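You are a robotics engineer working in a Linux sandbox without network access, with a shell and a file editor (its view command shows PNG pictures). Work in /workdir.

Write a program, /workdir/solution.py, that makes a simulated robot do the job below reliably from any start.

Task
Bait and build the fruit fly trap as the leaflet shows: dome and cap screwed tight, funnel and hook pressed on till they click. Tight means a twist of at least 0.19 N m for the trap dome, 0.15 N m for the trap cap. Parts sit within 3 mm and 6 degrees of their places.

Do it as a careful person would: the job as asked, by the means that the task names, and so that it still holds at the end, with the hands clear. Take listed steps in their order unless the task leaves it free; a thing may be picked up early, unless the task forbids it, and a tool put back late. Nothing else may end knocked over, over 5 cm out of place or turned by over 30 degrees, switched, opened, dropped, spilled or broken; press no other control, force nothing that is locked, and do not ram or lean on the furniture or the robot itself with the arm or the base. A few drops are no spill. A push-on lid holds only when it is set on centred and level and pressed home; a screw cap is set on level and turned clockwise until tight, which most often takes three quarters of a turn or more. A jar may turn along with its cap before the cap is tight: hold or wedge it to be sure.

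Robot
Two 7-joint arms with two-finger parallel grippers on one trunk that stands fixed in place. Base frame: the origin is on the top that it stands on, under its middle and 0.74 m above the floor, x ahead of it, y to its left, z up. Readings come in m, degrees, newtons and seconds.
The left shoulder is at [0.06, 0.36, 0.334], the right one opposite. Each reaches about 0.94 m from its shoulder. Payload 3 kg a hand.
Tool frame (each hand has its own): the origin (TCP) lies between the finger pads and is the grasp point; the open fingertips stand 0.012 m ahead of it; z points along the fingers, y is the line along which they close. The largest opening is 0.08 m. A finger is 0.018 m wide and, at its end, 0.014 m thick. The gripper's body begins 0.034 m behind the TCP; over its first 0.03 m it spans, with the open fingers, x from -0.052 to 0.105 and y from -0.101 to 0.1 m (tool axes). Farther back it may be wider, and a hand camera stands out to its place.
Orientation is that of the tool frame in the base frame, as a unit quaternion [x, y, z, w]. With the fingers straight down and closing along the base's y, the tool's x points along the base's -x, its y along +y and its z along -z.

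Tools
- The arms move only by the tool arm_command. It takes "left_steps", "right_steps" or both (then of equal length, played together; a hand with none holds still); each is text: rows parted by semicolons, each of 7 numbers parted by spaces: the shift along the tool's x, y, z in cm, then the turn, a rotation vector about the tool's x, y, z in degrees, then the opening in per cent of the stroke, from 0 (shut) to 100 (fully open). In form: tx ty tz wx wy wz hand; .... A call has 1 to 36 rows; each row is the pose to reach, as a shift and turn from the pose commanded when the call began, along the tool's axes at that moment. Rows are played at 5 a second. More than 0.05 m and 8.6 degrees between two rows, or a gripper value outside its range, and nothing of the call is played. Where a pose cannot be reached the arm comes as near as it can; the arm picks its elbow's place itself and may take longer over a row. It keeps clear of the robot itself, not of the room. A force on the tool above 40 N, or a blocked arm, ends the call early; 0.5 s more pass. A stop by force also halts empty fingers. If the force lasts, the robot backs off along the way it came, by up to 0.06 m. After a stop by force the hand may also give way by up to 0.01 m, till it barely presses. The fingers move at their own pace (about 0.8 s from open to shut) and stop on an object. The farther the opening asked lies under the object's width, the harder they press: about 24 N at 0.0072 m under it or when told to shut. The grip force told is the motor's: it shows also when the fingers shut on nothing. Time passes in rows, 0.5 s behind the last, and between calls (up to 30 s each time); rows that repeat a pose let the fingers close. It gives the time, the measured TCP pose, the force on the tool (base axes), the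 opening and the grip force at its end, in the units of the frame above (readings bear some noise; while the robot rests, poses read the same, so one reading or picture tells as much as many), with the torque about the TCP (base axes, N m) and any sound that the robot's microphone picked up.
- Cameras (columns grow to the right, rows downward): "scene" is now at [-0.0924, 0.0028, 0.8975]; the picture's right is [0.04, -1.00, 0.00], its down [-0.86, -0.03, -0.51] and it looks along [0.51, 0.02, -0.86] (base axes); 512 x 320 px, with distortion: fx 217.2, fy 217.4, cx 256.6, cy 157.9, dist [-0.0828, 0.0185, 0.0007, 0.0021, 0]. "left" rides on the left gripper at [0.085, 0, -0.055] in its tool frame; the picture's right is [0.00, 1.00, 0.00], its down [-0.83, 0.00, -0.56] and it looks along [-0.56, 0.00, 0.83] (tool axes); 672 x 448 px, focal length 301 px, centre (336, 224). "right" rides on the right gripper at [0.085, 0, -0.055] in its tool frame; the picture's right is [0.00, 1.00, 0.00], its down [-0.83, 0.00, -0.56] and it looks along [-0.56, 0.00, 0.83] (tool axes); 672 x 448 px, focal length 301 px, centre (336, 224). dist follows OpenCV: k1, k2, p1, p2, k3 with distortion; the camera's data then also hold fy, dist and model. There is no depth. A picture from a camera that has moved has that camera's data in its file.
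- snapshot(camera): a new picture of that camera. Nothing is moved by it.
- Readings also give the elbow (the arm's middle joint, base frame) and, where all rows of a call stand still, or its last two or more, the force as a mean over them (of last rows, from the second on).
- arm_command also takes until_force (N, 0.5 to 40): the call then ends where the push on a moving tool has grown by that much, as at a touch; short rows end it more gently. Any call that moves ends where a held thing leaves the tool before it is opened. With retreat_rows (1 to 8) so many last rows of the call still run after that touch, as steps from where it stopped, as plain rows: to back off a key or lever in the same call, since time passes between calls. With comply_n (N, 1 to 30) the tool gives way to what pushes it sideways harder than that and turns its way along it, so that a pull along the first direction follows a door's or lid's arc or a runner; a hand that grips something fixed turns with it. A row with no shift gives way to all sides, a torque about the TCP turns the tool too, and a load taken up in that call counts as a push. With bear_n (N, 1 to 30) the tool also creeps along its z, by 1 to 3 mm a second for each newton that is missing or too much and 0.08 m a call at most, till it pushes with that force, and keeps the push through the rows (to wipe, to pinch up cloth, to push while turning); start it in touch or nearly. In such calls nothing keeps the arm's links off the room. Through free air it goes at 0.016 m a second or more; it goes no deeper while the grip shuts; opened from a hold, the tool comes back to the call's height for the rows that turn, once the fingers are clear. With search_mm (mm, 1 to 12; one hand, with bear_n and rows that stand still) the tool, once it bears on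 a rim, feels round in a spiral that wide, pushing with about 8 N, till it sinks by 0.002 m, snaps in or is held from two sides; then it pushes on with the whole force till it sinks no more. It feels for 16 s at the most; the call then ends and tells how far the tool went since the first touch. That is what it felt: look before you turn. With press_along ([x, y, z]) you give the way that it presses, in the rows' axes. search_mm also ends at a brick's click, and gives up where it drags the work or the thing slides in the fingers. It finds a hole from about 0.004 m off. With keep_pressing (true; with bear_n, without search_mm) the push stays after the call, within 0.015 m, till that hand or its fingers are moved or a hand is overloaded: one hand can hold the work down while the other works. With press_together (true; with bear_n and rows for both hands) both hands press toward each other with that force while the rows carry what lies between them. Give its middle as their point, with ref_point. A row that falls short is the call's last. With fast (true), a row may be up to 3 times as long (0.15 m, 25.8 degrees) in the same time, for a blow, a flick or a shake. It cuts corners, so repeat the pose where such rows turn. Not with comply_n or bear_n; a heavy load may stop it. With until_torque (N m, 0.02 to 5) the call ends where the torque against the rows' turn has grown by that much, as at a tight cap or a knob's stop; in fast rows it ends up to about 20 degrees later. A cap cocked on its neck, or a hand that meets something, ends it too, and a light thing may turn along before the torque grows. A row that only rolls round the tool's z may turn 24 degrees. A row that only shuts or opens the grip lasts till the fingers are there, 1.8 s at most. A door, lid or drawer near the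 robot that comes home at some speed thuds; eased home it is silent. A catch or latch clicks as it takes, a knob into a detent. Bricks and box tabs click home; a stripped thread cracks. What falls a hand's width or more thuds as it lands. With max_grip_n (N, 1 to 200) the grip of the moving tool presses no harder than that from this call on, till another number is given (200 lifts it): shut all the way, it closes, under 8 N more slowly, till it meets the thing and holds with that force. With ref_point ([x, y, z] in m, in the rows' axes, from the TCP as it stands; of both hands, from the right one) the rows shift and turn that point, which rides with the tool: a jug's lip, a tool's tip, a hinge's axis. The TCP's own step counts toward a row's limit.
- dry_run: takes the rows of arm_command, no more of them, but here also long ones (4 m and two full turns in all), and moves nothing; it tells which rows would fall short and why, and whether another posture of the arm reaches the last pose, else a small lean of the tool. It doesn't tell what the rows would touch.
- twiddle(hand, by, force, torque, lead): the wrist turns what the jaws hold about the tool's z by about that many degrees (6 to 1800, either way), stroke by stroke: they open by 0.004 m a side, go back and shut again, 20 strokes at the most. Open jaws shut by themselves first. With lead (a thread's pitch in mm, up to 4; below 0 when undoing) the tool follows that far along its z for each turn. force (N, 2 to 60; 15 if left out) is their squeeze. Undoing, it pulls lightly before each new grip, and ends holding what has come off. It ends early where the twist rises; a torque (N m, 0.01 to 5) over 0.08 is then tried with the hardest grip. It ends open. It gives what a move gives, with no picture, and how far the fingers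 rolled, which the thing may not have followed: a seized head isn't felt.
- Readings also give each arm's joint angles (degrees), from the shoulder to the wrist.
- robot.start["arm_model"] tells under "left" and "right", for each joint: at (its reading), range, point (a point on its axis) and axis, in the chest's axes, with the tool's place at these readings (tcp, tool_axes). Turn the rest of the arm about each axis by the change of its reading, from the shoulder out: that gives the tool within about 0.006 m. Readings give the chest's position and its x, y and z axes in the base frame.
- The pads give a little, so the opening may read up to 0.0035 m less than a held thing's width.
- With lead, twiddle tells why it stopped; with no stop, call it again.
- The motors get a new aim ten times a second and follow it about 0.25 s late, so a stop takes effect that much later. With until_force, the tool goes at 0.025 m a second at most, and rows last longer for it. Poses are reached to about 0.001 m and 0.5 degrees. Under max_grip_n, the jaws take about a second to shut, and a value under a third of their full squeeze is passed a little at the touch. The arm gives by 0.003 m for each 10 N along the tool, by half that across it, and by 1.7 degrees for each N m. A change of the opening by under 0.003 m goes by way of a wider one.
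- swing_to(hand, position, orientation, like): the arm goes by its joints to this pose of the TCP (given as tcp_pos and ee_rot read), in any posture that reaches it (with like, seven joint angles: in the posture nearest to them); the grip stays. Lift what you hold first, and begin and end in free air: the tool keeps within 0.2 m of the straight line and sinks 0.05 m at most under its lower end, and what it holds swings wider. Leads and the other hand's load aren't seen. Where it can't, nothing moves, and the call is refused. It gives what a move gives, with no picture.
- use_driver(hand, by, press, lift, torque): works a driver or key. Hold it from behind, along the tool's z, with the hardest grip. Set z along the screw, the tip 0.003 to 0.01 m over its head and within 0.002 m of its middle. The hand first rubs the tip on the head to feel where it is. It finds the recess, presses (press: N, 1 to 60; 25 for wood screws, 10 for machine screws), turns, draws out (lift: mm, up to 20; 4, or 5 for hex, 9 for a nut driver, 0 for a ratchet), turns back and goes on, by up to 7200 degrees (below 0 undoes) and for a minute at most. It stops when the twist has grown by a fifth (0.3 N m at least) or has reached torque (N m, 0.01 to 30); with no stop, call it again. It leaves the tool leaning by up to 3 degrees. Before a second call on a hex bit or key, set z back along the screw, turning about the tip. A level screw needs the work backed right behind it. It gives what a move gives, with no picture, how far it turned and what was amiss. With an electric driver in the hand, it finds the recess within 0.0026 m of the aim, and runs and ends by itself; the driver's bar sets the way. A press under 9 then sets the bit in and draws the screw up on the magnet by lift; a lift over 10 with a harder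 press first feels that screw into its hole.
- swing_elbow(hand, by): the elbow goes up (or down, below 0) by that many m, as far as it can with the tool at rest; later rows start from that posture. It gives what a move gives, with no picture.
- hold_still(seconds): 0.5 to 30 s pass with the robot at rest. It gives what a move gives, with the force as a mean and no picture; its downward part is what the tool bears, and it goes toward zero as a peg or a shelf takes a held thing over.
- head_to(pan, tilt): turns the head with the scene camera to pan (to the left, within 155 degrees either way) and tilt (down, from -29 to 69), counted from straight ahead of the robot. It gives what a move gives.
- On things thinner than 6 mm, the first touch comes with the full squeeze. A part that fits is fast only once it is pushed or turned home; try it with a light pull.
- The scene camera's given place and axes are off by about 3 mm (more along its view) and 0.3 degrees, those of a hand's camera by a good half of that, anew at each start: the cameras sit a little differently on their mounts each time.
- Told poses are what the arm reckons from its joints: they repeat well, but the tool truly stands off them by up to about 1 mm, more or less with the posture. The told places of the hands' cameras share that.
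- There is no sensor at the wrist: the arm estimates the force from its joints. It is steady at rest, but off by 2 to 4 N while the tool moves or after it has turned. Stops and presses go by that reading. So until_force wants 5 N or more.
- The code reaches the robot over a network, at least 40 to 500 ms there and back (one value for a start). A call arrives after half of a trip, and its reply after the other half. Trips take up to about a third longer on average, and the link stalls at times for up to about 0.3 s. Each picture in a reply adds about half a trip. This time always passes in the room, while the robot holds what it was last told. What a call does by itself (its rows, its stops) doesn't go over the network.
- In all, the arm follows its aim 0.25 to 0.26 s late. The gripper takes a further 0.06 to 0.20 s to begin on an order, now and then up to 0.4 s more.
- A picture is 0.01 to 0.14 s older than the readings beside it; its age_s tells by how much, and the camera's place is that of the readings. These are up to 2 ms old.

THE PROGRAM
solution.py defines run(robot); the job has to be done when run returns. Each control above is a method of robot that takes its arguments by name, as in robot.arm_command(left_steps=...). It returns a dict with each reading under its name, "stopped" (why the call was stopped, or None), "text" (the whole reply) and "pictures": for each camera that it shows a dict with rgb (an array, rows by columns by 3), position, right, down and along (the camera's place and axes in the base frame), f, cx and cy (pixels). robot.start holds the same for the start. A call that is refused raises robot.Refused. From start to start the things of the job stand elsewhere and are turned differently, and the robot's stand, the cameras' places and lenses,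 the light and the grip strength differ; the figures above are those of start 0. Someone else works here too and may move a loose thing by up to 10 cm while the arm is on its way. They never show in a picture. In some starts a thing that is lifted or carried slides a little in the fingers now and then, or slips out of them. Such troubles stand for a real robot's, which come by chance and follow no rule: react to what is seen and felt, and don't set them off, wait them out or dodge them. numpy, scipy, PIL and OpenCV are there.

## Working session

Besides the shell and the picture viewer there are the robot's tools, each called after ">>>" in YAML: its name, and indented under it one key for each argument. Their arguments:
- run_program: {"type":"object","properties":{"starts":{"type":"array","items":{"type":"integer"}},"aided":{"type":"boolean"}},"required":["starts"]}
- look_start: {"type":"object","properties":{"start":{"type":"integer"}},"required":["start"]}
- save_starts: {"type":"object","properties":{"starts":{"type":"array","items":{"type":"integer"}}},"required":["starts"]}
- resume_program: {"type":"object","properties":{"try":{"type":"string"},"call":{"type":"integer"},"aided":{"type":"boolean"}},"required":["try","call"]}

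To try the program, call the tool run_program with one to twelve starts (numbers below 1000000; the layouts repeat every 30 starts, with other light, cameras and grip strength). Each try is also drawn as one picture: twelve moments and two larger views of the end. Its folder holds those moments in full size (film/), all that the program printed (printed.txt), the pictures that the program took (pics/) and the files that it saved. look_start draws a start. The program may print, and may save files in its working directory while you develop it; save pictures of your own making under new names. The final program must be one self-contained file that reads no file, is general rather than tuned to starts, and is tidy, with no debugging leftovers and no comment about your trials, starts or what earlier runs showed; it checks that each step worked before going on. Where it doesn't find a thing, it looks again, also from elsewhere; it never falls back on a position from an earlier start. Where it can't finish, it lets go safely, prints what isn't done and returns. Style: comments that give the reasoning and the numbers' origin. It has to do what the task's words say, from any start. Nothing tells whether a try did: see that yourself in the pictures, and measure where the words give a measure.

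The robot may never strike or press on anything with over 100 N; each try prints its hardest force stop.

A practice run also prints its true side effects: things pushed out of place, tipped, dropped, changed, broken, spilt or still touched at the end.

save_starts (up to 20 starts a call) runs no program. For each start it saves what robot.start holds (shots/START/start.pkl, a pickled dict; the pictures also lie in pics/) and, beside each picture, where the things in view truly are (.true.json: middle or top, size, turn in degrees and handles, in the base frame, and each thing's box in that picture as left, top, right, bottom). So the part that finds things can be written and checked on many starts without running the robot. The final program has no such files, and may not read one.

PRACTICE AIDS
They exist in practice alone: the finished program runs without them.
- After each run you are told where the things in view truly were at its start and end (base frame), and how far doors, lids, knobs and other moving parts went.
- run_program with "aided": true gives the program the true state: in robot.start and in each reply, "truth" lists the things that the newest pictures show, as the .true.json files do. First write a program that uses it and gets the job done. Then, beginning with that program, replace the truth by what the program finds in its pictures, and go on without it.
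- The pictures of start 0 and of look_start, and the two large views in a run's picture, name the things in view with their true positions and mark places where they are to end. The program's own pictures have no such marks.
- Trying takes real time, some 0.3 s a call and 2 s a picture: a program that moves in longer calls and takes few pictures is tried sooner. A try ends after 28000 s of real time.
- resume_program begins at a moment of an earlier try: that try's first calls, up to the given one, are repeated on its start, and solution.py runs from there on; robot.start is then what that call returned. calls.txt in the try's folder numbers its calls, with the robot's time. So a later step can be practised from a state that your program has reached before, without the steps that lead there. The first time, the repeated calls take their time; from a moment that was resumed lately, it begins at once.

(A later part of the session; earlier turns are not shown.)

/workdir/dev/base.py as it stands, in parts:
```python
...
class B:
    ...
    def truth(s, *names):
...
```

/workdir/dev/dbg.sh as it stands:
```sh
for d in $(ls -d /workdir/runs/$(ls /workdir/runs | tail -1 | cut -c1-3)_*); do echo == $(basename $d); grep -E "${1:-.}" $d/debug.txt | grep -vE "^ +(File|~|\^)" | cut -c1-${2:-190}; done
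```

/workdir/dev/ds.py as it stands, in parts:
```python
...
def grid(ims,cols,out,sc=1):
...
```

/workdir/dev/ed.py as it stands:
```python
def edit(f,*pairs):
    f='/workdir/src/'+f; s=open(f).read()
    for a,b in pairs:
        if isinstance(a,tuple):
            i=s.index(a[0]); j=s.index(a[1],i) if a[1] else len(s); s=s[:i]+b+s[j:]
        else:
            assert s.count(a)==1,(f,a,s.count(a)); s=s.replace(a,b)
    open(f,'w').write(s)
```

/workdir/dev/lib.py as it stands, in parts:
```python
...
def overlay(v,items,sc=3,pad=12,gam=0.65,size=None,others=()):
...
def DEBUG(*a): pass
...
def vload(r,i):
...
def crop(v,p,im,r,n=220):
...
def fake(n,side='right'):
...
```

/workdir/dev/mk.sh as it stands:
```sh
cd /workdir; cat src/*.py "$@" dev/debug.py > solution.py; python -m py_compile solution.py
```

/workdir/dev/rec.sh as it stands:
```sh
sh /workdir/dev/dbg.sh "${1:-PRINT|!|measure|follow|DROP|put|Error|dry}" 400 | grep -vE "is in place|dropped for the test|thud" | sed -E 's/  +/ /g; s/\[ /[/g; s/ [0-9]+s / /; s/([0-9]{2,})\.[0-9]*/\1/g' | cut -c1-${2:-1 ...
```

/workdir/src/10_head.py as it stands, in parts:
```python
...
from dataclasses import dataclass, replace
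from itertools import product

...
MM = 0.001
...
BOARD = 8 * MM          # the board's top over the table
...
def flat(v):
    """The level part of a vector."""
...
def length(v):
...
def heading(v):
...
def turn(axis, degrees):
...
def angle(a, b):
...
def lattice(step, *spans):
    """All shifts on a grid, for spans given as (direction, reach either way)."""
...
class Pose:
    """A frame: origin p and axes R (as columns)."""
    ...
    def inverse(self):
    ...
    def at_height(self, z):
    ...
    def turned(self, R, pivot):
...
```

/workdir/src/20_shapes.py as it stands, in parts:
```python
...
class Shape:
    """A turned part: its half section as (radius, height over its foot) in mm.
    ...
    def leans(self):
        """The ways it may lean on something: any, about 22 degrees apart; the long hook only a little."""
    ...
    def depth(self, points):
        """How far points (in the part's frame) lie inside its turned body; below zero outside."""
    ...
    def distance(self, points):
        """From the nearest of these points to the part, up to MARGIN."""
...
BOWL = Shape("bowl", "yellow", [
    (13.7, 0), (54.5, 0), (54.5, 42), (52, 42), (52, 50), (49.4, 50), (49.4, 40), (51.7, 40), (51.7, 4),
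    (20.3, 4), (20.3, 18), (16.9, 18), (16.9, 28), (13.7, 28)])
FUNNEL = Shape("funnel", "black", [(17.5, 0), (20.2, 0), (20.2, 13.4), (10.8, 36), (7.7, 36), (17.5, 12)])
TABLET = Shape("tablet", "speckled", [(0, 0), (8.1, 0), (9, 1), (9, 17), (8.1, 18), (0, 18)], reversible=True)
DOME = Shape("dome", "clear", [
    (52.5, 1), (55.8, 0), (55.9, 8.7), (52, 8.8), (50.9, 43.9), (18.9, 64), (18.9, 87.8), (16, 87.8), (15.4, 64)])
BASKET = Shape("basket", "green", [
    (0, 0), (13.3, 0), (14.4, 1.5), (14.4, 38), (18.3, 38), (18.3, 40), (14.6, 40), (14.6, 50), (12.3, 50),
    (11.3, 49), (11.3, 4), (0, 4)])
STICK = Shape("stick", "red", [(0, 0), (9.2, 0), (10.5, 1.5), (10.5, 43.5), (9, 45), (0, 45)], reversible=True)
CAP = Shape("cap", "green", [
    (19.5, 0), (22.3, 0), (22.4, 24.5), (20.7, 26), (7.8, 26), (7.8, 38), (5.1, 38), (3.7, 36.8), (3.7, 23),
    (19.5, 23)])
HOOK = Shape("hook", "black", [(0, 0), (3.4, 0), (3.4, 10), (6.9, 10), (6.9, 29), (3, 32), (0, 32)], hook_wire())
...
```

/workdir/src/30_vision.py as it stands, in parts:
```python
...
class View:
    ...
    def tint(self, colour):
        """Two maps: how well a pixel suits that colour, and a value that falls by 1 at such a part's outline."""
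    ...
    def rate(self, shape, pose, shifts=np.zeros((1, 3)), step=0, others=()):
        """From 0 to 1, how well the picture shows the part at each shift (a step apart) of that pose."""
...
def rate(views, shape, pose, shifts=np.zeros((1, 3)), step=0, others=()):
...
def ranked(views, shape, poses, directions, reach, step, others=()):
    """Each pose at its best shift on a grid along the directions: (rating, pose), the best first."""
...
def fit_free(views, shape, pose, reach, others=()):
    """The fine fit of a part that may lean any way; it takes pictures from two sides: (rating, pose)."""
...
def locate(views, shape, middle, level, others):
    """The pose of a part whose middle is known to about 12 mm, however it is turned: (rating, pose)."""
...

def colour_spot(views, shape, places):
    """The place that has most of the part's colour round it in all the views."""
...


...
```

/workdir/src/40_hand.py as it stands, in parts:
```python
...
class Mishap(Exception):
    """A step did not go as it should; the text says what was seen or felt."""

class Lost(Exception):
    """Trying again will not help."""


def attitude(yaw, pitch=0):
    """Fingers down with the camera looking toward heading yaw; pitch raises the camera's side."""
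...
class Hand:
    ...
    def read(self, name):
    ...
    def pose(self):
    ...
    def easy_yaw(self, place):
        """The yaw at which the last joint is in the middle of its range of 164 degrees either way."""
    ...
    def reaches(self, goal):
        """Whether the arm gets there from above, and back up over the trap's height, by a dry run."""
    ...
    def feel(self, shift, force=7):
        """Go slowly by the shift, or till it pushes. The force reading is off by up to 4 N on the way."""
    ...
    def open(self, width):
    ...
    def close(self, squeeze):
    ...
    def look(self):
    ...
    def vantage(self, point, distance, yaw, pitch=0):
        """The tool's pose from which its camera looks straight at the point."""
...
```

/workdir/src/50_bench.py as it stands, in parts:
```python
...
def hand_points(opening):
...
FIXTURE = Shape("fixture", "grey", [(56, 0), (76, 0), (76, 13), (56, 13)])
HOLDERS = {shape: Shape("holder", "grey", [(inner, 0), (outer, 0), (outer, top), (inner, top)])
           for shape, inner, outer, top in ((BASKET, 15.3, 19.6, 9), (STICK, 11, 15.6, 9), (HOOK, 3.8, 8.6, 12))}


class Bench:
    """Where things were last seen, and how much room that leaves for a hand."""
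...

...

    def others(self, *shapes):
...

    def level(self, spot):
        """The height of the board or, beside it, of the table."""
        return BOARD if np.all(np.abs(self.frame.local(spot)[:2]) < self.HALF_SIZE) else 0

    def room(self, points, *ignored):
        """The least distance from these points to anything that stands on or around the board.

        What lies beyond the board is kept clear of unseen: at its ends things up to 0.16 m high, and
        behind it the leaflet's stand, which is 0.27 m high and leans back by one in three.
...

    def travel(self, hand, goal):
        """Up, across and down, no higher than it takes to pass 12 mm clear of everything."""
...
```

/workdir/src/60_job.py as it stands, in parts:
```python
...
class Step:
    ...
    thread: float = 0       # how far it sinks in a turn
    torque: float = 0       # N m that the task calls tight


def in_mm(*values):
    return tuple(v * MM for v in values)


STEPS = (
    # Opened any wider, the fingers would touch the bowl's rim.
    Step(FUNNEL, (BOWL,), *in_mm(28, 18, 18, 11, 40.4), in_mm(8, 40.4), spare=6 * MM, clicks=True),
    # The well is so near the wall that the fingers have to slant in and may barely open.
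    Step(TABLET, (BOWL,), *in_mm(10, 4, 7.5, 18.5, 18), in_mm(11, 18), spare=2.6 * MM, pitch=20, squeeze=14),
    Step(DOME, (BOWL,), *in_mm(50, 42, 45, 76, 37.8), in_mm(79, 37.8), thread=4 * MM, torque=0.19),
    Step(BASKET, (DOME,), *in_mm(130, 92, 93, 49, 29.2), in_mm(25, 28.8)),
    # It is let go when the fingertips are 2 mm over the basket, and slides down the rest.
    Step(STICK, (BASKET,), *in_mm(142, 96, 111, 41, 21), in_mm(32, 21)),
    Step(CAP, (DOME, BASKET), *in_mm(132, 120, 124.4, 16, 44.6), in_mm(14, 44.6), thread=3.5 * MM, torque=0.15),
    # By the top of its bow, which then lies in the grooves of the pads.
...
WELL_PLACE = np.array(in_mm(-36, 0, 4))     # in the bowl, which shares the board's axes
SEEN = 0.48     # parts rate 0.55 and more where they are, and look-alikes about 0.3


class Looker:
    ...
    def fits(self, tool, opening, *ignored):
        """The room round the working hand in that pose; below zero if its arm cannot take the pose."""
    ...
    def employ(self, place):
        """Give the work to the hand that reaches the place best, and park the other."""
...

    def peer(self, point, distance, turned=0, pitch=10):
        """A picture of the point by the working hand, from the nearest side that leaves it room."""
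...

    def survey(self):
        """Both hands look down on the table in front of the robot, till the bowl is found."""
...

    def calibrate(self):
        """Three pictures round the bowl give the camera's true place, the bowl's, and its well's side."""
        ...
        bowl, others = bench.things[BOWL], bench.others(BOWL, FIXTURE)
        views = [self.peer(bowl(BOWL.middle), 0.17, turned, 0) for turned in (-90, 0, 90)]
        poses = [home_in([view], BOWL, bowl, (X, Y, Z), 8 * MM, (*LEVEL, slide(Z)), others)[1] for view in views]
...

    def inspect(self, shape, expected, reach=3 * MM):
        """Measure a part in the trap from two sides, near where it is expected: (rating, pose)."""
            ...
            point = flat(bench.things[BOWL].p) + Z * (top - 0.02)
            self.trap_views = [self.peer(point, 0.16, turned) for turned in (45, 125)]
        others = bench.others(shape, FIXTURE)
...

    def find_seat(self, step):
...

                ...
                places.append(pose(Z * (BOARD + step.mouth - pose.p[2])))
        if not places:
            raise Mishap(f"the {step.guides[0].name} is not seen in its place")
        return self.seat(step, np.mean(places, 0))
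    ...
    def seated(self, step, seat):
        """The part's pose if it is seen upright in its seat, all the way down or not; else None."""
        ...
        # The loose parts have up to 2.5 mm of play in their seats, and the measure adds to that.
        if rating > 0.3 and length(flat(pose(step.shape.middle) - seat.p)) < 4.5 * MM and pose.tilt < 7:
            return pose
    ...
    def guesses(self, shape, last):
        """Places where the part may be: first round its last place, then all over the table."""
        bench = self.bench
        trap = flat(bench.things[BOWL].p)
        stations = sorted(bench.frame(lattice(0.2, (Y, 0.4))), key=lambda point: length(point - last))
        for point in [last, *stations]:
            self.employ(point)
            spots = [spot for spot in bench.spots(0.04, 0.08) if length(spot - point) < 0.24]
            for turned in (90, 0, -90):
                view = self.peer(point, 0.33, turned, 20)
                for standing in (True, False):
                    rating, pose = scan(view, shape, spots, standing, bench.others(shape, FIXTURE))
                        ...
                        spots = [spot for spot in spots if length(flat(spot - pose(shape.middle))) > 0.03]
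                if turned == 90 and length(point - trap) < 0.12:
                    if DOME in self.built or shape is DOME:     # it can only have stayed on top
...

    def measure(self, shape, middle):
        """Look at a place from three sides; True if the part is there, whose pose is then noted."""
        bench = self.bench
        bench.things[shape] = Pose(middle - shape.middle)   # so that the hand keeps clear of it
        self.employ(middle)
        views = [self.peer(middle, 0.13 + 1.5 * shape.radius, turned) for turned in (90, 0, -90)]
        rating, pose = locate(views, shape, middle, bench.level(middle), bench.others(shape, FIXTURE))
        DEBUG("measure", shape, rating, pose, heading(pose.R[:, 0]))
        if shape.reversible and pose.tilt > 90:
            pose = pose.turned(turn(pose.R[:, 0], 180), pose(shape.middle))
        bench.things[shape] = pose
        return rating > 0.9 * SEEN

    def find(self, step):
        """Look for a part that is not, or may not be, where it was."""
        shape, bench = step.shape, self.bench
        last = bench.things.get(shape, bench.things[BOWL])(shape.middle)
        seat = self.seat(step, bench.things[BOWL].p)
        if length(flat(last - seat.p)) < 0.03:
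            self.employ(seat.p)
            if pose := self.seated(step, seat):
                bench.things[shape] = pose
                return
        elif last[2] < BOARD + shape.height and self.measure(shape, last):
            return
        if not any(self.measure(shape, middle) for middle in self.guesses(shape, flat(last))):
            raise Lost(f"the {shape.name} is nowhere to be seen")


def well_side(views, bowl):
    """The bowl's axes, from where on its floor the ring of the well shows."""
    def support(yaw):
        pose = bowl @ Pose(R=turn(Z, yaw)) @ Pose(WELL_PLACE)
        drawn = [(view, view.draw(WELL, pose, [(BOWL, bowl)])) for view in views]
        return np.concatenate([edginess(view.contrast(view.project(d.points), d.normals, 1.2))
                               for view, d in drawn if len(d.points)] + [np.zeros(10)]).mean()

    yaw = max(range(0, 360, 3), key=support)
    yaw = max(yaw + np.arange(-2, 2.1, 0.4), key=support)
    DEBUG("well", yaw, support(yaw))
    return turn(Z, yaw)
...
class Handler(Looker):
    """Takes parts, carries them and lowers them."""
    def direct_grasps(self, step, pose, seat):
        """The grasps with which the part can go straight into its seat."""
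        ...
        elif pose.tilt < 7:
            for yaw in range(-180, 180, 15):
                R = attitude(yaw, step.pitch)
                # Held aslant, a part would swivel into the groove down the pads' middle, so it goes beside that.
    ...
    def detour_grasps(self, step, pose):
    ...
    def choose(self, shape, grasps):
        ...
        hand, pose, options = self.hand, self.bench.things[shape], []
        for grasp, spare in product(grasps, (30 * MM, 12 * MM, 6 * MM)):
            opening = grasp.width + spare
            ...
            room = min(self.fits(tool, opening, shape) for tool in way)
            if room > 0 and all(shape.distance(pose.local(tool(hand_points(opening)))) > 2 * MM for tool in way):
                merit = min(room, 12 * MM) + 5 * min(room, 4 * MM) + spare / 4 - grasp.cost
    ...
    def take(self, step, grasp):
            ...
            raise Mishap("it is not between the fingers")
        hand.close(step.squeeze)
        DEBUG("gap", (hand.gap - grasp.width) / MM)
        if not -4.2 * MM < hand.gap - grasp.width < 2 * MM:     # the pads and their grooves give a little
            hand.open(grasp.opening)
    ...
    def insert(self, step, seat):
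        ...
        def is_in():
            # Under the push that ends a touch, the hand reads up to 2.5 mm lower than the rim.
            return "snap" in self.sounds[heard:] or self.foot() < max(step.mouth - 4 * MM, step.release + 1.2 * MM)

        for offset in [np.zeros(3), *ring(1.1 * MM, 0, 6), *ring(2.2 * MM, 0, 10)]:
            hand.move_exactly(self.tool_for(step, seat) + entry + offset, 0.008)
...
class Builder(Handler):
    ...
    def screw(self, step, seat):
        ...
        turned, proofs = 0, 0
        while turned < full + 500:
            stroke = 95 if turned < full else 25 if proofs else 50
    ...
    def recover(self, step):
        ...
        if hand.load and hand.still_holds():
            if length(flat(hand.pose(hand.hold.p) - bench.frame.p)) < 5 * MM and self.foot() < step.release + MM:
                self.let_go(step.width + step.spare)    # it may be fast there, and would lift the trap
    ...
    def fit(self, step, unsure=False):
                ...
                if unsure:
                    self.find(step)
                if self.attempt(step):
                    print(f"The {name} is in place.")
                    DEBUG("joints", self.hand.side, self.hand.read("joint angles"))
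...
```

```bash
cd /workdir/dev && python - <<'E'
from ed import edit
edit('50_bench.py',("""(HOOK, 3.8, 8.6, 12))}
""","""(HOOK, 3.8, 8.6, 12))}
# The space that a lost part may take up on top of the trap.
UNSEEN = Shape("unseen", "clear", [(0, 0), (45, 0), (45, 55), (0, 55)])
"""))
edit('60_job.py',
("*in_mm(130, 92, 93, 49, 29.2)","*in_mm(130, 92, 93, 50, 29.2)"),
("*in_mm(132, 120, 124.4, 16, 44.6)","*in_mm(130, 120, 124.4, 16, 44.6)"),
("step.release + 1.2 * MM","step.release + 1.4 * MM"),
("        return rating > 0.9 * SEEN\n","        return rating > SEEN\n"),
(("                if turned == 90 and length(point - trap) < 0.12:","    def measure("),'''                if turned == 90 and length(point - trap) < 0.12 and shape in (FUNNEL, TABLET):     # in the bowl?
                    views = [self.peer(trap + 0.04 * Z, 0.2, side, 20) for side in (90, 0, -90)]
                    inside = trap + 0.04 * Z + lattice(3 * MM, (X, 0.045), (Y, 0.045), (Z, 0.021))
                    yield colour_spot(views, shape, inside)

'''),
(("    def find(self, step):","def well_side("),'''    def find(self, step):
        """Look for a part that is not, or may not be, where it was."""
        shape, bench = step.shape, self.bench
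        last = bench.things.get(shape, bench.things[BOWL])(shape.middle)
        seat = self.seat(step, bench.things[BOWL].p)
        likely = [last] if last[2] < BOARD + shape.height else []
        if length(flat(last - seat.p)) < 0.04:      # then it may be in its seat, or caught on the rim
            self.employ(seat.p)
            rim = bench.things[UNSEEN] = seat.at_height(BOARD + step.mouth)
            if pose := self.seated(step, seat):
                bench.things[shape] = pose
                return
            likely = [rim(shape.middle)]
        if not any(self.measure(shape, middle) for middle in chain(likely, self.guesses(shape, flat(last)))):
            raise Lost(f"the {shape.name} is nowhere to be seen")


'''),
("""                    self.find(step)
                if self.attempt""","""                    self.find(step)
                    self.bench.things.pop(UNSEEN, None)
                if self.attempt"""),
("while turned < full + 500:","while turned < full + 400:      # finding the thread's start may take a turn"),
("""            hand.close(step.squeeze)
        raise Mishap("it does not get tight")""","""            hand.close(step.squeeze)
            hand.load, hand.hold = step.shape, hand.pose.inverse() @ seat
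        raise Mishap("it does not get tight")"""))
edit('10_head.py',("import product","import chain, product"))
E
grep -n "UNSEEN\|others(" ../src/60_job.py | cut -c1-150
```

```text
116:        bowl, others = bench.things[BOWL], bench.others(BOWL, FIXTURE)
132:        others = bench.others(shape, FIXTURE)
172:        for shape, pose in bench.others(*self.built, FIXTURE, *HOLDERS.values(), *skipped):
173:            others = bench.others(shape, FIXTURE)
191:                    rating, pose = scan(view, shape, spots, standing, bench.others(shape, FIXTURE))
207:        rating, pose = locate(views, shape, middle, bench.level(middle), bench.others(shape, FIXTURE))
222:            rim = bench.things[UNSEEN] = seat.at_height(BOARD + step.mouth)
317:        pose, others = bench.things[shape], bench.others(shape, FIXTURE)
610:                    self.bench.things.pop(UNSEEN, None)
```

```bash
cd /workdir/dev && python - <<'E'
from ed import edit
edit('50_bench.py',(("# The space that a lost part","class Bench"),'''# The space that a lost part may take up if it is caught askew on the rim of its seat.
UNSEEN = {shape: Shape("unseen", "clear", np.array([(0, 0), (1, 0), (1, 1), (0, 1)])
                       * (shape.radius / MM + 20, shape.height / MM + 10))
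          for shape in (FUNNEL, TABLET, DOME, BASKET, STICK, CAP, HOOK)}


'''))
edit('60_job.py',("bench.things[UNSEEN] =","bench.things[UNSEEN[shape]] ="),("pop(UNSEEN, None)","pop(UNSEEN[step.shape], None)"),
("""    torque: float = 0       # N m that the task calls tight
""","""    torque: float = 0       # N m that the task calls tight

    @property
    def inside(self):
        \"\"\"Below this its foot has passed the rim. Pushing on the rim, the hand reads up to 2.5 mm low.\"\"\"
        return max(self.mouth - 4 * MM, self.release + 1.4 * MM)
"""),
(("            # Under the push that ends a touch","        for offset in"),"""            return "snap" in self.sounds[heard:] or self.foot() < step.inside

"""),
("self.foot() < step.release + MM:","self.foot() < step.inside:"))
E
cd ..; cat > dev/rim.py <<'E'


# ---- development only: leave a part on the rim of its seat, once
_RIM = set()
_insert0 = Handler.insert
def _rim_insert(self, step, seat):
    if step.shape in _RIM or step.shape.name not in ('funnel', 'dome', 'cap'): return _insert0(self, step, seat)
    _RIM.add(step.shape); hand = self.hand
    rng = np.random.default_rng(int(hand.reply['t'] * 1000))
    off = turn(Z, rng.uniform(0, 360)) @ X * rng.uniform(2, 5) * MM
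    self.bench.travel(hand, self.tool_for(step, seat) + off + Z * (max(step.mouth, .054) + .014 - step.seat))
    hand.feel(Z * (step.mouth + .002 - self.foot()))
    self.let_go(step.width + step.spare)
    raise Mishap('left on the rim for the test')
Handler.insert = _rim_insert
E
sh dev/mk.sh dev/rim.py
```

```text
(no output)
```

>>> run_program:
  starts: [31,38,39]
  aided: true

```text
start 31: the program ran to its end; ended at 429 s after 255 calls; force stops 0; side effects: none; picture: runs/026_start31/film.png
truly, at the start (base frame, m): yeast tablet middle [0.405, 0.2, 0.017], turned -90.0 degrees; lure basket middle [0.305, -0.11, 0.033], turned -90.0 degrees; lure stick middle [0.405, -0.11, 0.031], turned -90.0 degrees; entry funnel middle [0.305, 0.2, 0.026], turned -90.0 degrees; trap dome middle [0.385, 0.33, 0.052], turned -90.0 degrees; trap cap middle [0.325, -0.21, 0.027], turned -90.0 degrees; hanging hook middle [0.425, -0.23, 0.051], turned -90.0 degrees; fly trap leaflet middle [0.643, 0.047, 0.133], turned -91.0 degrees; trap bowl middle [0.345, 0.04, 0.033], turned -90.0 degrees; fly trap board middle [0.345, 0.04, 0.01], turned -90.0 degrees; orange t-shirt middle [0.643, 0.674, 0.05], its own corners (two of the hem, then the upper outer ends) [[0.74, 0.632, 0.006], [0.709, 0.65, 0.005], [0.74, 0.714, 0.034], [0.739, 0.7, 0.008]], the middle of its top edge [0.587, 0.695, 0.085], 12% lying open
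truly, at the end (base frame, m): yeast tablet middle [0.309, 0.04, 0.021], turned -77.0 degrees; lure basket middle [0.305, -0.11, 0.033], turned -90.0 degrees; lure stick middle [0.405, -0.11, 0.031], turned -90.0 degrees; entry funnel middle [0.346, 0.04, 0.044], turned -88.0 degrees; trap dome middle [0.343, 0.035, 0.1], turned -89.0 degrees; trap cap middle [0.325, -0.21, 0.027], turned -90.0 degrees; hanging hook middle [0.425, -0.23, 0.051], turned -90.0 degrees; folded orange t-shirt middle [0.343, 0.658, 0.029], turned -89.0 degrees; folded orange t-shirt middle [0.337, 0.663, 0.01], turned -91.0 degrees; orange t-shirt middle [0.643, 0.674, 0.05], its own corners (two of the hem, then the upper outer ends) [[0.74, 0.632, 0.006], [0.709, 0.65, 0.005], [0.74, 0.714, 0.034], [0.739, 0.7, 0.008]], the middle of its top edge [0.587, 0.695, 0.085], 12% lying open; laundry tub middle [0.639, 0.68, 0.04], turned -90.0 degrees

start 38: the program ran to its end; ended at 741 s after 402 calls; force stops 0; side effects: none; picture: runs/026_start38/film.png
truly, at the start (base frame, m): yeast tablet middle [0.405, 0.2, 0.017], turned -90.0 degrees; lure basket middle [0.305, -0.11, 0.033], turned -90.0 degrees; lure stick middle [0.405, -0.11, 0.031], turned -90.0 degrees; entry funnel middle [0.305, 0.2, 0.026], turned -90.0 degrees; trap dome middle [0.385, 0.33, 0.052], turned -90.0 degrees; trap cap middle [0.325, -0.21, 0.027], turned -90.0 degrees; hanging hook middle [0.425, -0.23, 0.051], turned -90.0 degrees; fly trap leaflet middle [0.639, -0.022, 0.133], turned -90.0 degrees; orange t-shirt middle [0.643, 0.674, 0.05], its own corners (two of the hem, then the upper outer ends) [[0.74, 0.632, 0.006], [0.709, 0.65, 0.005], [0.74, 0.714, 0.034],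 [0.739, 0.7, 0.008]], the middle of its top edge [0.587, 0.695, 0.085], 12% lying open
truly, at the end (base frame, m): yeast tablet middle [0.31, 0.04, 0.021], turned -87.0 degrees; lure basket middle [0.305, -0.11, 0.033], turned -90.0 degrees; lure stick middle [0.405, -0.11, 0.031], turned -90.0 degrees; entry funnel middle [0.345, 0.04, 0.044], turned 151.0 degrees; trap dome middle [0.345, 0.04, 0.097], turned -94.0 degrees; trap cap middle [0.325, -0.21, 0.027], turned -90.0 degrees; hanging hook middle [0.425, -0.23, 0.051], turned -90.0 degrees; folded orange t-shirt middle [0.343, 0.658, 0.029], turned -89.0 degrees; folded orange t-shirt middle [0.337, 0.663, 0.01], turned -91.0 degrees; orange t-shirt middle [0.643, 0.674, 0.05], its own corners (two of the hem, then the upper outer ends) [[0.74, 0.632, 0.006], [0.709, 0.65, 0.005], [0.74, 0.714, 0.034], [0.739, 0.7, 0.008]], the middle of its top edge [0.587, 0.695, 0.085], 12% lying open; laundry tub middle [0.639, 0.68, 0.04], turned -90.0 degrees

start 39: the program ran to its end; ended at 1238 s after 606 calls; force stops 0; side effects: none; picture: runs/026_start39/film.png
truly, at the start (base frame, m): lure basket middle [0.305, -0.11, 0.033], turned -90.0 degrees; lure stick middle [0.405, -0.11, 0.031], turned -90.0 degrees; entry funnel middle [0.305, 0.2, 0.026], turned -90.0 degrees; trap dome middle [0.385, 0.33, 0.052], turned -90.0 degrees; trap cap middle [0.325, -0.21, 0.027], turned -90.0 degrees; hanging hook middle [0.425, -0.23, 0.051], turned -90.0 degrees; fly trap leaflet middle [0.648, 0.042, 0.133], turned -90.0 degrees; trap bowl middle [0.345, 0.04, 0.033], turned -90.0 degrees
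truly, at the end (base frame, m): yeast tablet middle [0.405, 0.2, 0.017], turned -90.0 degrees; lure basket middle [0.305, -0.11, 0.033], turned -90.0 degrees; lure stick middle [0.405, -0.11, 0.031], turned -90.0 degrees; entry funnel middle [0.351, 0.038, 0.049], turned -91.0 degrees; trap dome middle [0.385, 0.33, 0.052], turned -90.0 degrees; trap cap middle [0.325, -0.21, 0.027], turned -90.0 degrees; hanging hook middle [0.425, -0.23, 0.051], turned -90.0 degrees; folded orange t-shirt middle [0.344, 0.658, 0.029], turned -89.0 degrees; folded orange t-shirt middle [0.338, 0.663, 0.01], turned -91.0 degrees; orange t-shirt middle [0.644, 0.674, 0.05], its own corners (two of the hem, then the upper outer ends) [[0.741, 0.631, 0.006], [0.709, 0.649, 0.005], [0.74, 0.714, 0.034], [0.739, 0.7, 0.008]], the middle of its top edge [0.587, 0.694, 0.085], 12% lying open; laundry tub middle [0.639, 0.68, 0.04], turned -90.0 degrees
```

```bash
cd /workdir && sh dev/rec.sh 'PRINT|!|Error|(measure|seated) (fun|dom|cap)' 120 | head -70
```

```text
== 026_start31
34 v6 PRINT The funnel: left on the rim for the test.
45 v8 seated funnel 0.53 [345 39 27] tilt 1 ERR[-0.3 -0.4 0.6] [0. -0.4 1.6] 1.03
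67 v12 seated funnel 0.55 [345 40 26] ERR[0.1 0.2 0.2] [0.5 0.2 0.2] 0.99
131 v22 PRINT The dome: left on the rim for the test.
142 v24 seated dome 0.53 [344 38 55] tilt 1 ERR[1.4 2.1 -0.7] ttilt 3 [-0.8 -2.4 5.4] 1.20
142 v24 PRINT The dome: the bowl is not seen in its place.
153 v26 seated dome 0.52 [344 38 55] tilt 1 ERR[1.3 2.2 -0.8] ttilt 3 [-0.9 -2.3 5.3] 1.23
153 v26 PRINT The dome: the bowl is not seen in its place.
164 v28 seated dome 0.50 [344 37 55] ERR[1.4 2.2 -0.7] ttilt 3 [-0.9 -2.5 5.4] 0.95
164 v28 PRINT The dome: the bowl is not seen in its place.
175 v30 seated dome 0.49 [344 37 55] tilt 1 ERR[1.4 2.2 -0.6] ttilt 3 [-1.2 -2.5 5.5] 1.01
175 v30 PRINT The dome: the bowl is not seen in its place.
186 v32 seated dome 0.50 [344 38 55] ERR[1.6 2.4 -0.8] ttilt 3 [-0.8 -2.3 5.3] 0.91
186 v32 PRINT The dome: the bowl is not seen in its place.
197 v34 seated dome 0.50 [345 38 55] ERR[2. 2.6 -0.7] ttilt 3 [-0.4 -2.2 5.4] 0.86
197 v34 PRINT The dome: the bowl is not seen in its place.
208 v36 seated dome 0.49 [344 37 55] tilt 1 ERR[1.4 2.1 -0.8] ttilt 3 [-0.7 -2.5 5.3] 1.16
208 v36 PRINT The dome: the bowl is not seen in its place.
219 v38 seated dome 0.51 [344 37 55] tilt 1 ERR[1.5 2. -1. ] ttilt 3 [-0.8 -2.5 5.1] 1.10
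219 v38 PRINT The dome: the bowl is not seen in its place.
230 v40 seated dome 0.51 [344 38 55] ERR[1.3 2.3 -0.9] ttilt 3 [-0.9 -2.4 5.2] 0.98
230 v40 PRINT The dome: the bowl is not seen in its place.
241 v42 seated dome 0.51 [344 38 55] tilt 1 ERR[1.8 2.2 -0.7] ttilt 3 [-0.8 -2.3 5.4] 1.17
241 v42 PRINT The dome: the bowl is not seen in its place.
252 v44 seated dome 0.51 [344 38 55] tilt 1 ERR[1.4 2.1 -0.9] ttilt 3 [-0.8 -2.4 5.2] 1.15
252 v44 PRINT The dome: the bowl is not seen in its place.
252 v44 PRINT Stopping, as the dome did not get into its place. Not done: dome, basket, stick, cap, hook.
== 026_start38
37 v6 PRINT The funnel: left on the rim for the test.
48 v8 seated funnel 0.47 [349 40 31] tilt 4 ERR[-6.6 -0.5 0.4] ttilt 22 [4.9 0.7 5.4] 4.26
52 v9 PRINT The funnel: something stands in the hand's way.
63 v11 seated funnel 0.45 [349 40 32] tilt 5 ERR[-6.5 -1.2 1.8] ttilt 22 [5.1 0.3 6.9] 4.56
67 v12 PRINT The funnel: something stands in the hand's way.
78 v14 seated funnel 0.46 [349 40 33] tilt 5 ERR[-6.8 -1.2 2.1] ttilt 22 [4.9 0.2 7.2] 5.04
124 v18 PRINT The funnel: no click was heard.
138 v20 seated funnel 0.28 [338 40 32] tilt 2 ERR[1.3 0.1 1.6] ttilt 19 [-6. 0.9 6.7] 2.03
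147 v23 measure funnel 0.75 [342 41 31] tilt 19 ERR[-0.5 -0.1 -0.1] ttilt 19 175
180 v29 measure funnel 0.74 [314 187 8. ] ERR[-0.2 -0.1 0. ] -0.14
216 v34 seated funnel 0.52 [345 40 26] ERR[-0.7 0.3 0.4] [1.4 -0.2 0.4] 0.74
278 v44 PRINT The dome: left on the rim for the test.
289 v46 seated dome 0.62 [345 40 53] ERR[0.9 0.2 0.3] [0.5 -0.5 3.4] 0.05
289 v46 PRINT The dome: the bowl is not seen in its place.
300 v48 seated dome 0.62 [345 40 53] ERR[0.6 0.2 0.4] [0.2 -0.4 3.5] 0.07
300 v48 PRINT The dome: the bowl is not seen in its place.
311 v50 seated dome 0.61 [345 40 53] ERR[0.8 0. 0.4] [0.3 -0.7 3.5] 0.01
311 v50 PRINT The dome: the bowl is not seen in its place.
322 v52 seated dome 0.63 [345 40 53] ERR[0.7 0.1 0.4] [0.3 -0.6 3.5] 0.10
322 v52 PRINT The dome: the bowl is not seen in its place.
333 v54 seated dome 0.63 [345 40 53 ] ERR[0.7 0.4 -0.1] [0.3 -0.2 3. ] 0.16
333 v54 PRINT The dome: the bowl is not seen in its place.
344 v56 seated dome 0.62 [345 40 53] ERR[0.6 0.3 0.1] [0.1 -0.3 3.2] 0.18
344 v56 PRINT The dome: the bowl is not seen in its place.
355 v58 seated dome 0.64 [345 40 53] ERR[0.7 0.2 0.1] [0.3 -0.4 3.2] 0.17
355 v58 PRINT The dome: the bowl is not seen in its place.
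366 v60 seated dome 0.61 [345 40 53] ERR[0.8 0.1 0.1] [0.4 -0.7 3.2] 0.03
366 v60 PRINT The dome: the bowl is not seen in its place.
377 v62 seated dome 0.62 [345 40 53] ERR[0.8 0.3 0. ] [0.3 -0.3 3.1] 0.20
377 v62 PRINT The dome: the bowl is not seen in its place.
388 v64 seated dome 0.62 [345 40 53] ERR[0.8 0.2 0.1] [0.3 -0.4 3.2] 0.10
388 v64 PRINT The dome: the bowl is not seen in its place.
399 v66 seated dome 0.63 [345 40 53] ERR[0.6 0.2 0.2] [0.1 -0.5 3.3] 0.14
399 v66 PRINT The dome: the bowl is not seen in its place.
399 v66 PRINT Stopping, as the dome did not get into its place. Not done: dome, basket, stick, cap, hook.
== 026_start39
37 v6 PRINT The funnel: left on the rim for the test.
48 v8 seated funnel 0.26 [347 39 24] tilt 3 ERR[-4.8 1.4 -6.2] ttilt 17 [1.9 -1. -1.2] 2.88
57 v11 measure funnel 0.36 [347 40 31] tilt 15 ERR[0.3 0.9 -0.4] ttilt 17 -8.19
70 v15 measure funnel 0.30 [342 37 8. ] ERR[-8.2 -0.1 -23 ] ttilt 17 0.06
91 v21 measure funnel 0.06 [422 288 28] tilt 90 ERR[84 238 -20] ttilt 17 -45
```

```bash
cd /workdir/dev && cat > /tmp/t.py <<'E'
from lib import *
ims=[]
for r,idx in (('026_start39',(9,10,11)),('024_start17',(19,20,21))):
    V=[vload(r,i) for i in idx]; t=V[0].truth['entry funnel']; c=np.array(t['centre']); bowl=Pose((.345,.04,BOARD)); oth=[(BOWL,bowl)]
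    rt,p=locate(V,FUNNEL,c,BOARD,oth); print(t['centre'],t['tilt'],rt,p.p,p.tilt,[v.rate(FUNNEL,p,others=oth) for v in V])
    for v in V: ims+=[overlay(v,[(FUNNEL,p)],size=200,others=oth,pad=25),crop(v,c,v.tint('black')[...,0],75,200)]
grid(ims,6,'/tmp/a.png',1)
E
PYTHONPATH=.:$PYTHONPATH python /tmp/t.py
```

```text
[0.351, 0.038, 0.049] 17 0.3681678595052136 [0.35 0.04 0.03] 9.006582490166256 [array([0.43]), array([0.42]), array([0.26])]
[0.337, 0.07, 0.037] 71 0.3750288426524094 [0.34 0.07 0.01] 14.182393426829275 [array([0.36]), array([0.44]), array([0.33])]
```

View /tmp/a.png

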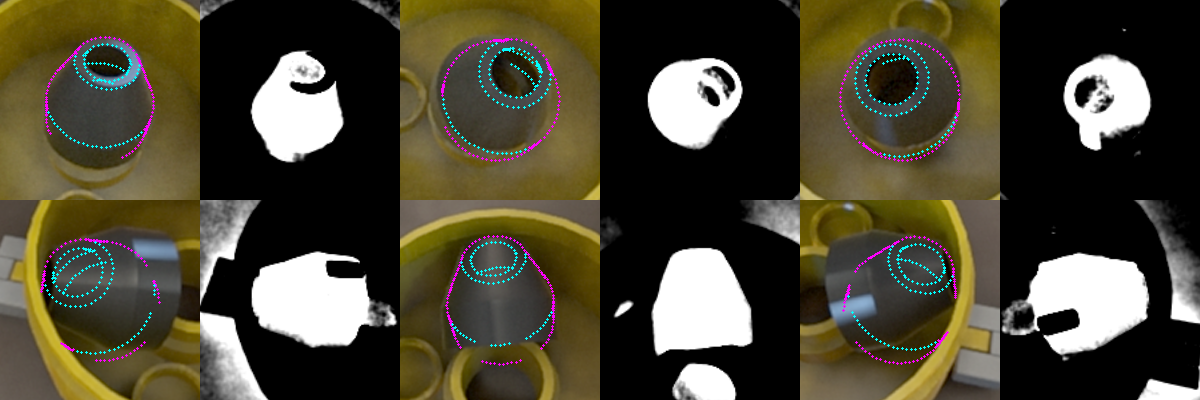

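```bash
cd /workdir/dev && cat > /tmp/t.py <<'E'
from lib import *
ims=[]
for r,idx in (('026_start39',(9,10,11)),('024_start17',(19,20,21)),('024_start19',(19,20,21))):
    V=[vload(r,i) for i in idx]; t=V[0].truth['entry funnel']; c=np.array(t['centre']); bowl=Pose((.345,.04,BOARD)); oth=[(BOWL,bowl)]
    P=[Pose(c-R@FUNNEL.middle,R) for R in (turn(Z,y)@turn(Y,t['tilt']) for y in range(0,360,10))]
    rk=ranked(V,FUNNEL,P,(X,Y,Z),.006,.001,oth); rt,p=max((fit_free(V,FUNNEL,q,MM,oth) for _,q in rk[:3]),key=rating_of)
    print(t['tilt'],rt,p(FUNNEL.middle)/MM,p.tilt,heading(p.axis),[v.rate(FUNNEL,p,others=oth) for v in V], 'coarse at true',rate(V,FUNNEL,p,step=.004,others=oth),rate(V,FUNNEL,p,step=.002,others=oth))
    for st in (.004,.0028):
        t0=time.time(); L=ranked(V,FUNNEL,[Pose(c-R@FUNNEL.middle,R) for R in FUNNEL.leans()],(X,Y,Z),.012,st,oth)
        print(st,round(time.time()-t0),[(round(float(a),2),round(angle(q.axis,p.axis))) for a,q in L[:10]])
    for v in V: ims+=[overlay(v,[(FUNNEL,p)],size=200,others=oth,pad=25)]
grid(ims[:6],6,'/tmp/a.png',1)
E
PYTHONPATH=.:$PYTHONPATH python /tmp/t.py
```

```text
17 0.36150733168815097 [351.01  38.7   48.86] 15.552388133576253 -20.47068371935796 [array([0.29]), array([0.57]), array([0.22])] coarse at true [0.74] [0.55]
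0.004 2 [(0.69, 8), (0.63, 9), (0.6, 16), (0.57, 16), (0.52, 24), (0.52, 158), (0.5, 139), (0.49, 37), (0.49, 146), (0.49, 30)]
0.0028 6 [(0.55, 8), (0.51, 9), (0.49, 16), (0.46, 16), (0.42, 158), (0.4, 30), (0.38, 24), (0.38, 169), (0.38, 37), (0.38, 146)]
71 0.4577325854306975 [337.64  69.94  36.51] 70.99499546629838 106.6291763427803 [array([0.38]), array([0.53]), array([0.47])] coarse at true [0.67] [0.56]
0.004 3 [(0.56, 110), (0.55, 90), (0.55, 49), (0.55, 71), (0.54, 94), (0.54, 115), (0.54, 93), (0.53, 93), (0.52, 83), (0.52, 14)]
0.0028 7 [(0.56, 110), (0.53, 112), (0.5, 114), (0.5, 94), (0.5, 90), (0.48, 83), (0.48, 89), (0.47, 110), (0.46, 71), (0.46, 49)]
71 0.5003663701946396 [340.23  71.09  36.31] 72.2589237916221 99.28322720982655 [array([0.31]), array([0.55]), array([0.64])] coarse at true [0.58] [0.56]
0.004 2 [(0.56, 52), (0.55, 72), (0.54, 91), (0.53, 90), (0.53, 7), (0.51, 75), (0.51, 82), (0.5, 109), (0.5, 104), (0.5, 94)]
0.0028 6 [(0.45, 52), (0.44, 111), (0.44, 56), (0.43, 72), (0.43, 91), (0.42, 7), (0.41, 104), (0.4, 94), (0.4, 88), (0.4, 90)]
```

```bash
cd /workdir && cat > dev/rat.py <<'E'
import glob,re,collections,sys
T=collections.defaultdict(list)
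for b in sys.argv[1:]:
  for d in sorted(glob.glob(f'/workdir/runs/{b}_*')):
    L=open(d+'/debug.txt').read().splitlines()
    if not any('baited' in l for l in L): continue
    for l,n in zip(L,L[1:]):
        w=l.split()
        if w[3] in('survey','seated','guide','over','at','held') and not ('PRINT' in n and 'in place' not in n): T[w[3],w[4]].append(float(w[5]))
for k in ('survey','guide','over','at','held','seated'): print(k,' '.join(f"{p}:{min(v):.2f}/{sorted(v)[len(v)//2]:.2f}" for (a,p),v in T.items() if a==k))
E
python dev/rat.py 019 020 022 023 025
```

```text
survey funnel:0.96/0.99 tablet:0.55/0.79 dome:0.58/0.67 basket:0.74/0.79 stick:0.83/0.88 cap:0.66/0.80 hook:0.74/0.78
guide bowl:0.70/0.82 dome:0.56/0.64 basket:0.73/0.79 cap:0.78/0.82
over funnel:0.53/0.72 tablet:0.52/0.70 dome:0.54/0.63 basket:0.70/0.82 stick:0.68/0.81 cap:0.70/0.79 hook:0.52/0.76
at funnel:0.46/0.62 tablet:0.52/0.67 dome:0.44/0.50 basket:0.56/0.78 stick:0.63/0.83 cap:0.45/0.76 hook:0.52/0.69
held funnel:0.59/0.78 tablet:0.36/0.56 dome:0.38/0.44 basket:0.73/0.83 stick:0.70/0.84 cap:0.38/0.76 hook:0.47/0.76
seated funnel:0.40/0.53 tablet:0.50/0.58 dome:0.56/0.63 basket:0.73/0.79 stick:0.88/0.94 cap:0.76/0.82 hook:0.59/0.74
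```

```bash
cd /workdir/dev && python - <<'E'
from ed import edit
edit('30_vision.py',(("def colour_spot(","def calibrate("),""))
edit('50_bench.py',(("    def level(self, spot):","    def room("),'''    def level(self, spot):
        """The height of the bowl's floor, of the board or of the table, whichever is at that spot."""
        local = flat(self.frame.local(spot))
        if length(local) < BOWL.radius:
            return BOARD + 4 * MM
        return BOARD if np.all(np.abs(local[:2]) < self.HALF_SIZE) else 0

'''))
edit('10_head.py',("import chain, product","import product"))
edit('60_job.py',
("look-alikes about 0.3\n","look-alikes about 0.3\nGLIMPSED = 0.3  # enough in the trap, whose shade halves the contrast and which holds no look-alikes\n"),
("        if rating > 0.3 and length","        if rating > GLIMPSED and length"),
("""        if not places:
            raise""","""        bowl = self.bench.things[BOWL]
        if not places and length(flat(self.bench.things[step.shape].p - bowl.p)) < 0.02:
            places = [bowl.p]       # the part itself covers them
        if not places:
            raise"""),
("        trap = flat(bench.things[BOWL].p)\n",""),
(("                if turned == 90 and length(point - trap)","def well_side("),'''
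    def measure(self, shape, middle):
        """Look for the part at that place, from three sides: (rating, pose)."""
        bench = self.bench
        bench.things[shape] = Pose(middle - shape.middle)   # so that the hand keeps clear of it
        self.employ(middle)
        views = [self.peer(middle, 0.13 + 1.5 * shape.radius, turned) for turned in (90, 0, -90)]
        rating, pose = locate(views, shape, middle, bench.level(middle), bench.others(shape, FIXTURE))
        DEBUG("measure", shape, rating, pose, heading(pose.R[:, 0]))
        if shape.reversible and pose.tilt > 90:
            pose = pose.turned(turn(pose.R[:, 0], 180), pose(shape.middle))
        return rating, pose

    def find_in_trap(self, step, seat):
        """The part's pose if it is in its seat or caught on the rim of that; else None."""
        shape = step.shape
        self.employ(seat.p)
        rim = self.bench.things[UNSEEN[shape]] = seat.at_height(BOARD + step.mouth)
        pose = self.seated(step, seat)
        if pose and pose.p[2] - BOARD < step.release + 2 * MM:
            return pose
        matches = self.inspect(shape, seat, 6 * MM), self.measure(shape, rim(shape.middle) - 4 * MM * Z)
        rating, pose = max(matches, key=rating_of)
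        return pose if rating > GLIMPSED and pose.p[2] > seat.p[2] - 6 * MM else None

    def find(self, step):
        """The pose of a part that is not, or may not be, where it was."""
        shape, bench = step.shape, self.bench
        last = bench.things.get(shape, bench.things[BOWL])(shape.middle)
        seat = self.seat(step, bench.things[BOWL].p)
        if length(flat(last - seat.p)) < 0.04 and (pose := self.find_in_trap(step, seat)):
            return pose
        for middle in self.guesses(shape, last):
            rating, pose = self.measure(shape, middle)
            if rating > SEEN:
                return pose
        raise Lost(f"the {shape.name} is nowhere to be seen")


'''),
("""        \"\"\"Places where the part may be: first round its last place, then all over the table.\"\"\"
        bench = self.bench
""","""        \"\"\"Places where the part's middle may be: where it was, round about there, and all over the table.\"\"\"
        bench = self.bench
        if last[2] < BOARD + shape.height:
            yield last
"""),
("for point in [last, *stations]:","for point in [flat(last), *stations]:"),
("                    self.find(step)\n","                    self.bench.things[step.shape] = self.find(step)\n"),
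("""            for yaw in range(-180, 180, 15):
                R = attitude(yaw, step.pitch)""","""            for yaw in (*range(-180, 180, 15), heading(self.bench.frame.p - pose.p)):   # the last, for in the bowl
                R = attitude(yaw, step.pitch)"""),
("product(grasps, (30 * MM, 12 * MM, 6 * MM))","product(grasps, in_mm(30, 12, 6, 3))"),
("""            if room > 0 and all(shape.distance(pose.local(tool(hand_points(opening)))) > 2 * MM for tool in way):""",
"""            beside = (shape.distance(pose.local(tool(hand_points(opening)))) for tool in way)
            if room > 0 and min(beside) > min(2 * MM, spare / 3):"""))
E
cat > /tmp/t.py <<'E'
from lib import *
b=fake(1,'right'); st=STEPS[1]; seat=b.seat(st,b.bench.frame.p)
for r in (30,33,36,38,40,42):
    pose=Pose(b.bench.frame.p+turn(Z,130)@X*r*MM+Z*.012); b.bench.things[TABLET]=pose
    g=b.choose(TABLET,b.direct_grasps(st,pose,seat)); t0=time.time(); d=None if g else b.choose(TABLET,b.detour_grasps(st,pose))
    G=list(b.direct_grasps(st,pose,seat))[-1]
    print(r,g and (g.opening,b.fits(g.tool,g.opening,TABLET)),d and (d.opening,d.tool.axis),round(time.time()-t0),[round(1000*b.fits(G.tool+Z*u,.021,TABLET),1) for u in (0,.012,.03)])
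E
PYTHONPATH=.:$PYTHONPATH python /tmp/t.py
```

```text
30 None None 8 [np.float64(-1.5), np.float64(-1.5), np.float64(3.3)]
33 (0.030000000000000002, np.float64(0.00025)) None 0 [np.float64(-1.5), np.float64(-0.4), np.float64(3.8)]
36 (0.021, np.float64(0.0007071067811865476)) None 0 [np.float64(0.7), np.float64(2.3), np.float64(1.2)]
38 None None 5 [-1000, -1000, -1000]
40 None None 5 [-1000, -1000, -1000]
42 None None 6 [-1000, -1000, -1000]
```

```bash
cd /workdir/dev && python - <<'E'
from ed import edit
edit('60_job.py',("if room > 0 and min(beside)","if room > 0.5 * MM and min(beside)"),
(("    def peer(","    def survey("),'''    def peer(self, point, distance, sides, pitch=10):
        """Pictures of the point by the working hand, from each side (in degrees) near which it finds room."""
        hand = self.hand
        for side in sides:
            yaw = hand.easy_yaw(point) + side * hand.sign
            for lean, extra, more in product((0, -25, 25), (0, 0.04, 0.08, 0.14), (0, 25, -25, 50, -50, 80, -80)):
                pose = hand.vantage(point, distance + extra, yaw + more, pitch + lean)
                if self.fits(pose, hand.gap) > 12 * MM and hand.reaches(pose):
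                    self.bench.travel(hand, pose)
                    yield hand.look()
                    break

    def circle(self, point, distance, sides, pitch=10):
        """The same, where it takes two sides at least to tell the depth."""
        views = list(self.peer(point, distance, sides, pitch))
        if len(views) < 2:
            raise Cramped("there is no room to look from")
        return views

'''),
("views = [self.peer(bowl(BOWL.middle), 0.17, turned, 0) for turned in (-90, 0, 90)]","views = self.circle(bowl(BOWL.middle), 0.17, (-90, 0, 90), 0)"),
("self.trap_views = [self.peer(point, 0.16, turned) for turned in (45, 125)]","self.trap_views = self.circle(point, 0.16, (45, 125))"),
("""            for turned in (90, 0, -90):
                view = self.peer(point, 0.33, turned, 20)
""","""            for view in self.peer(point, 0.33, (90, 0, -90), 20):
"""),
("views = [self.peer(middle, 0.13 + 1.5 * shape.radius, turned) for turned in (90, 0, -90)]","views = self.circle(middle, 0.13 + 1.5 * shape.radius, (90, 0, -90))"),
("""            rating, pose = self.measure(shape, middle)
            if rating > SEEN:
                return pose
""","""            with suppress(Cramped):
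                rating, pose = self.measure(shape, middle)
                if rating > SEEN:
                    return pose
"""))
edit('40_hand.py',("class Lost(",'''class Cramped(Mishap):
    """The hand finds no room to look at a place."""


class Lost('''))
E
grep -n "peer" ../src/60_job.py
```

```text
83:    def peer(self, point, distance, sides, pitch=10):
97:        views = list(self.peer(point, distance, sides, pitch))
206:            for view in self.peer(point, 0.33, (90, 0, -90), 20):
```

```bash
cd /workdir/dev && python - <<'E'
from ed import edit
edit('60_job.py',("""        hand = self.hand
        for side in sides:
""","""        for side in sides:
            hand = self.hand
"""))
E
cd ..; sh dev/mk.sh dev/rim.py
```

```text
(no output)
```

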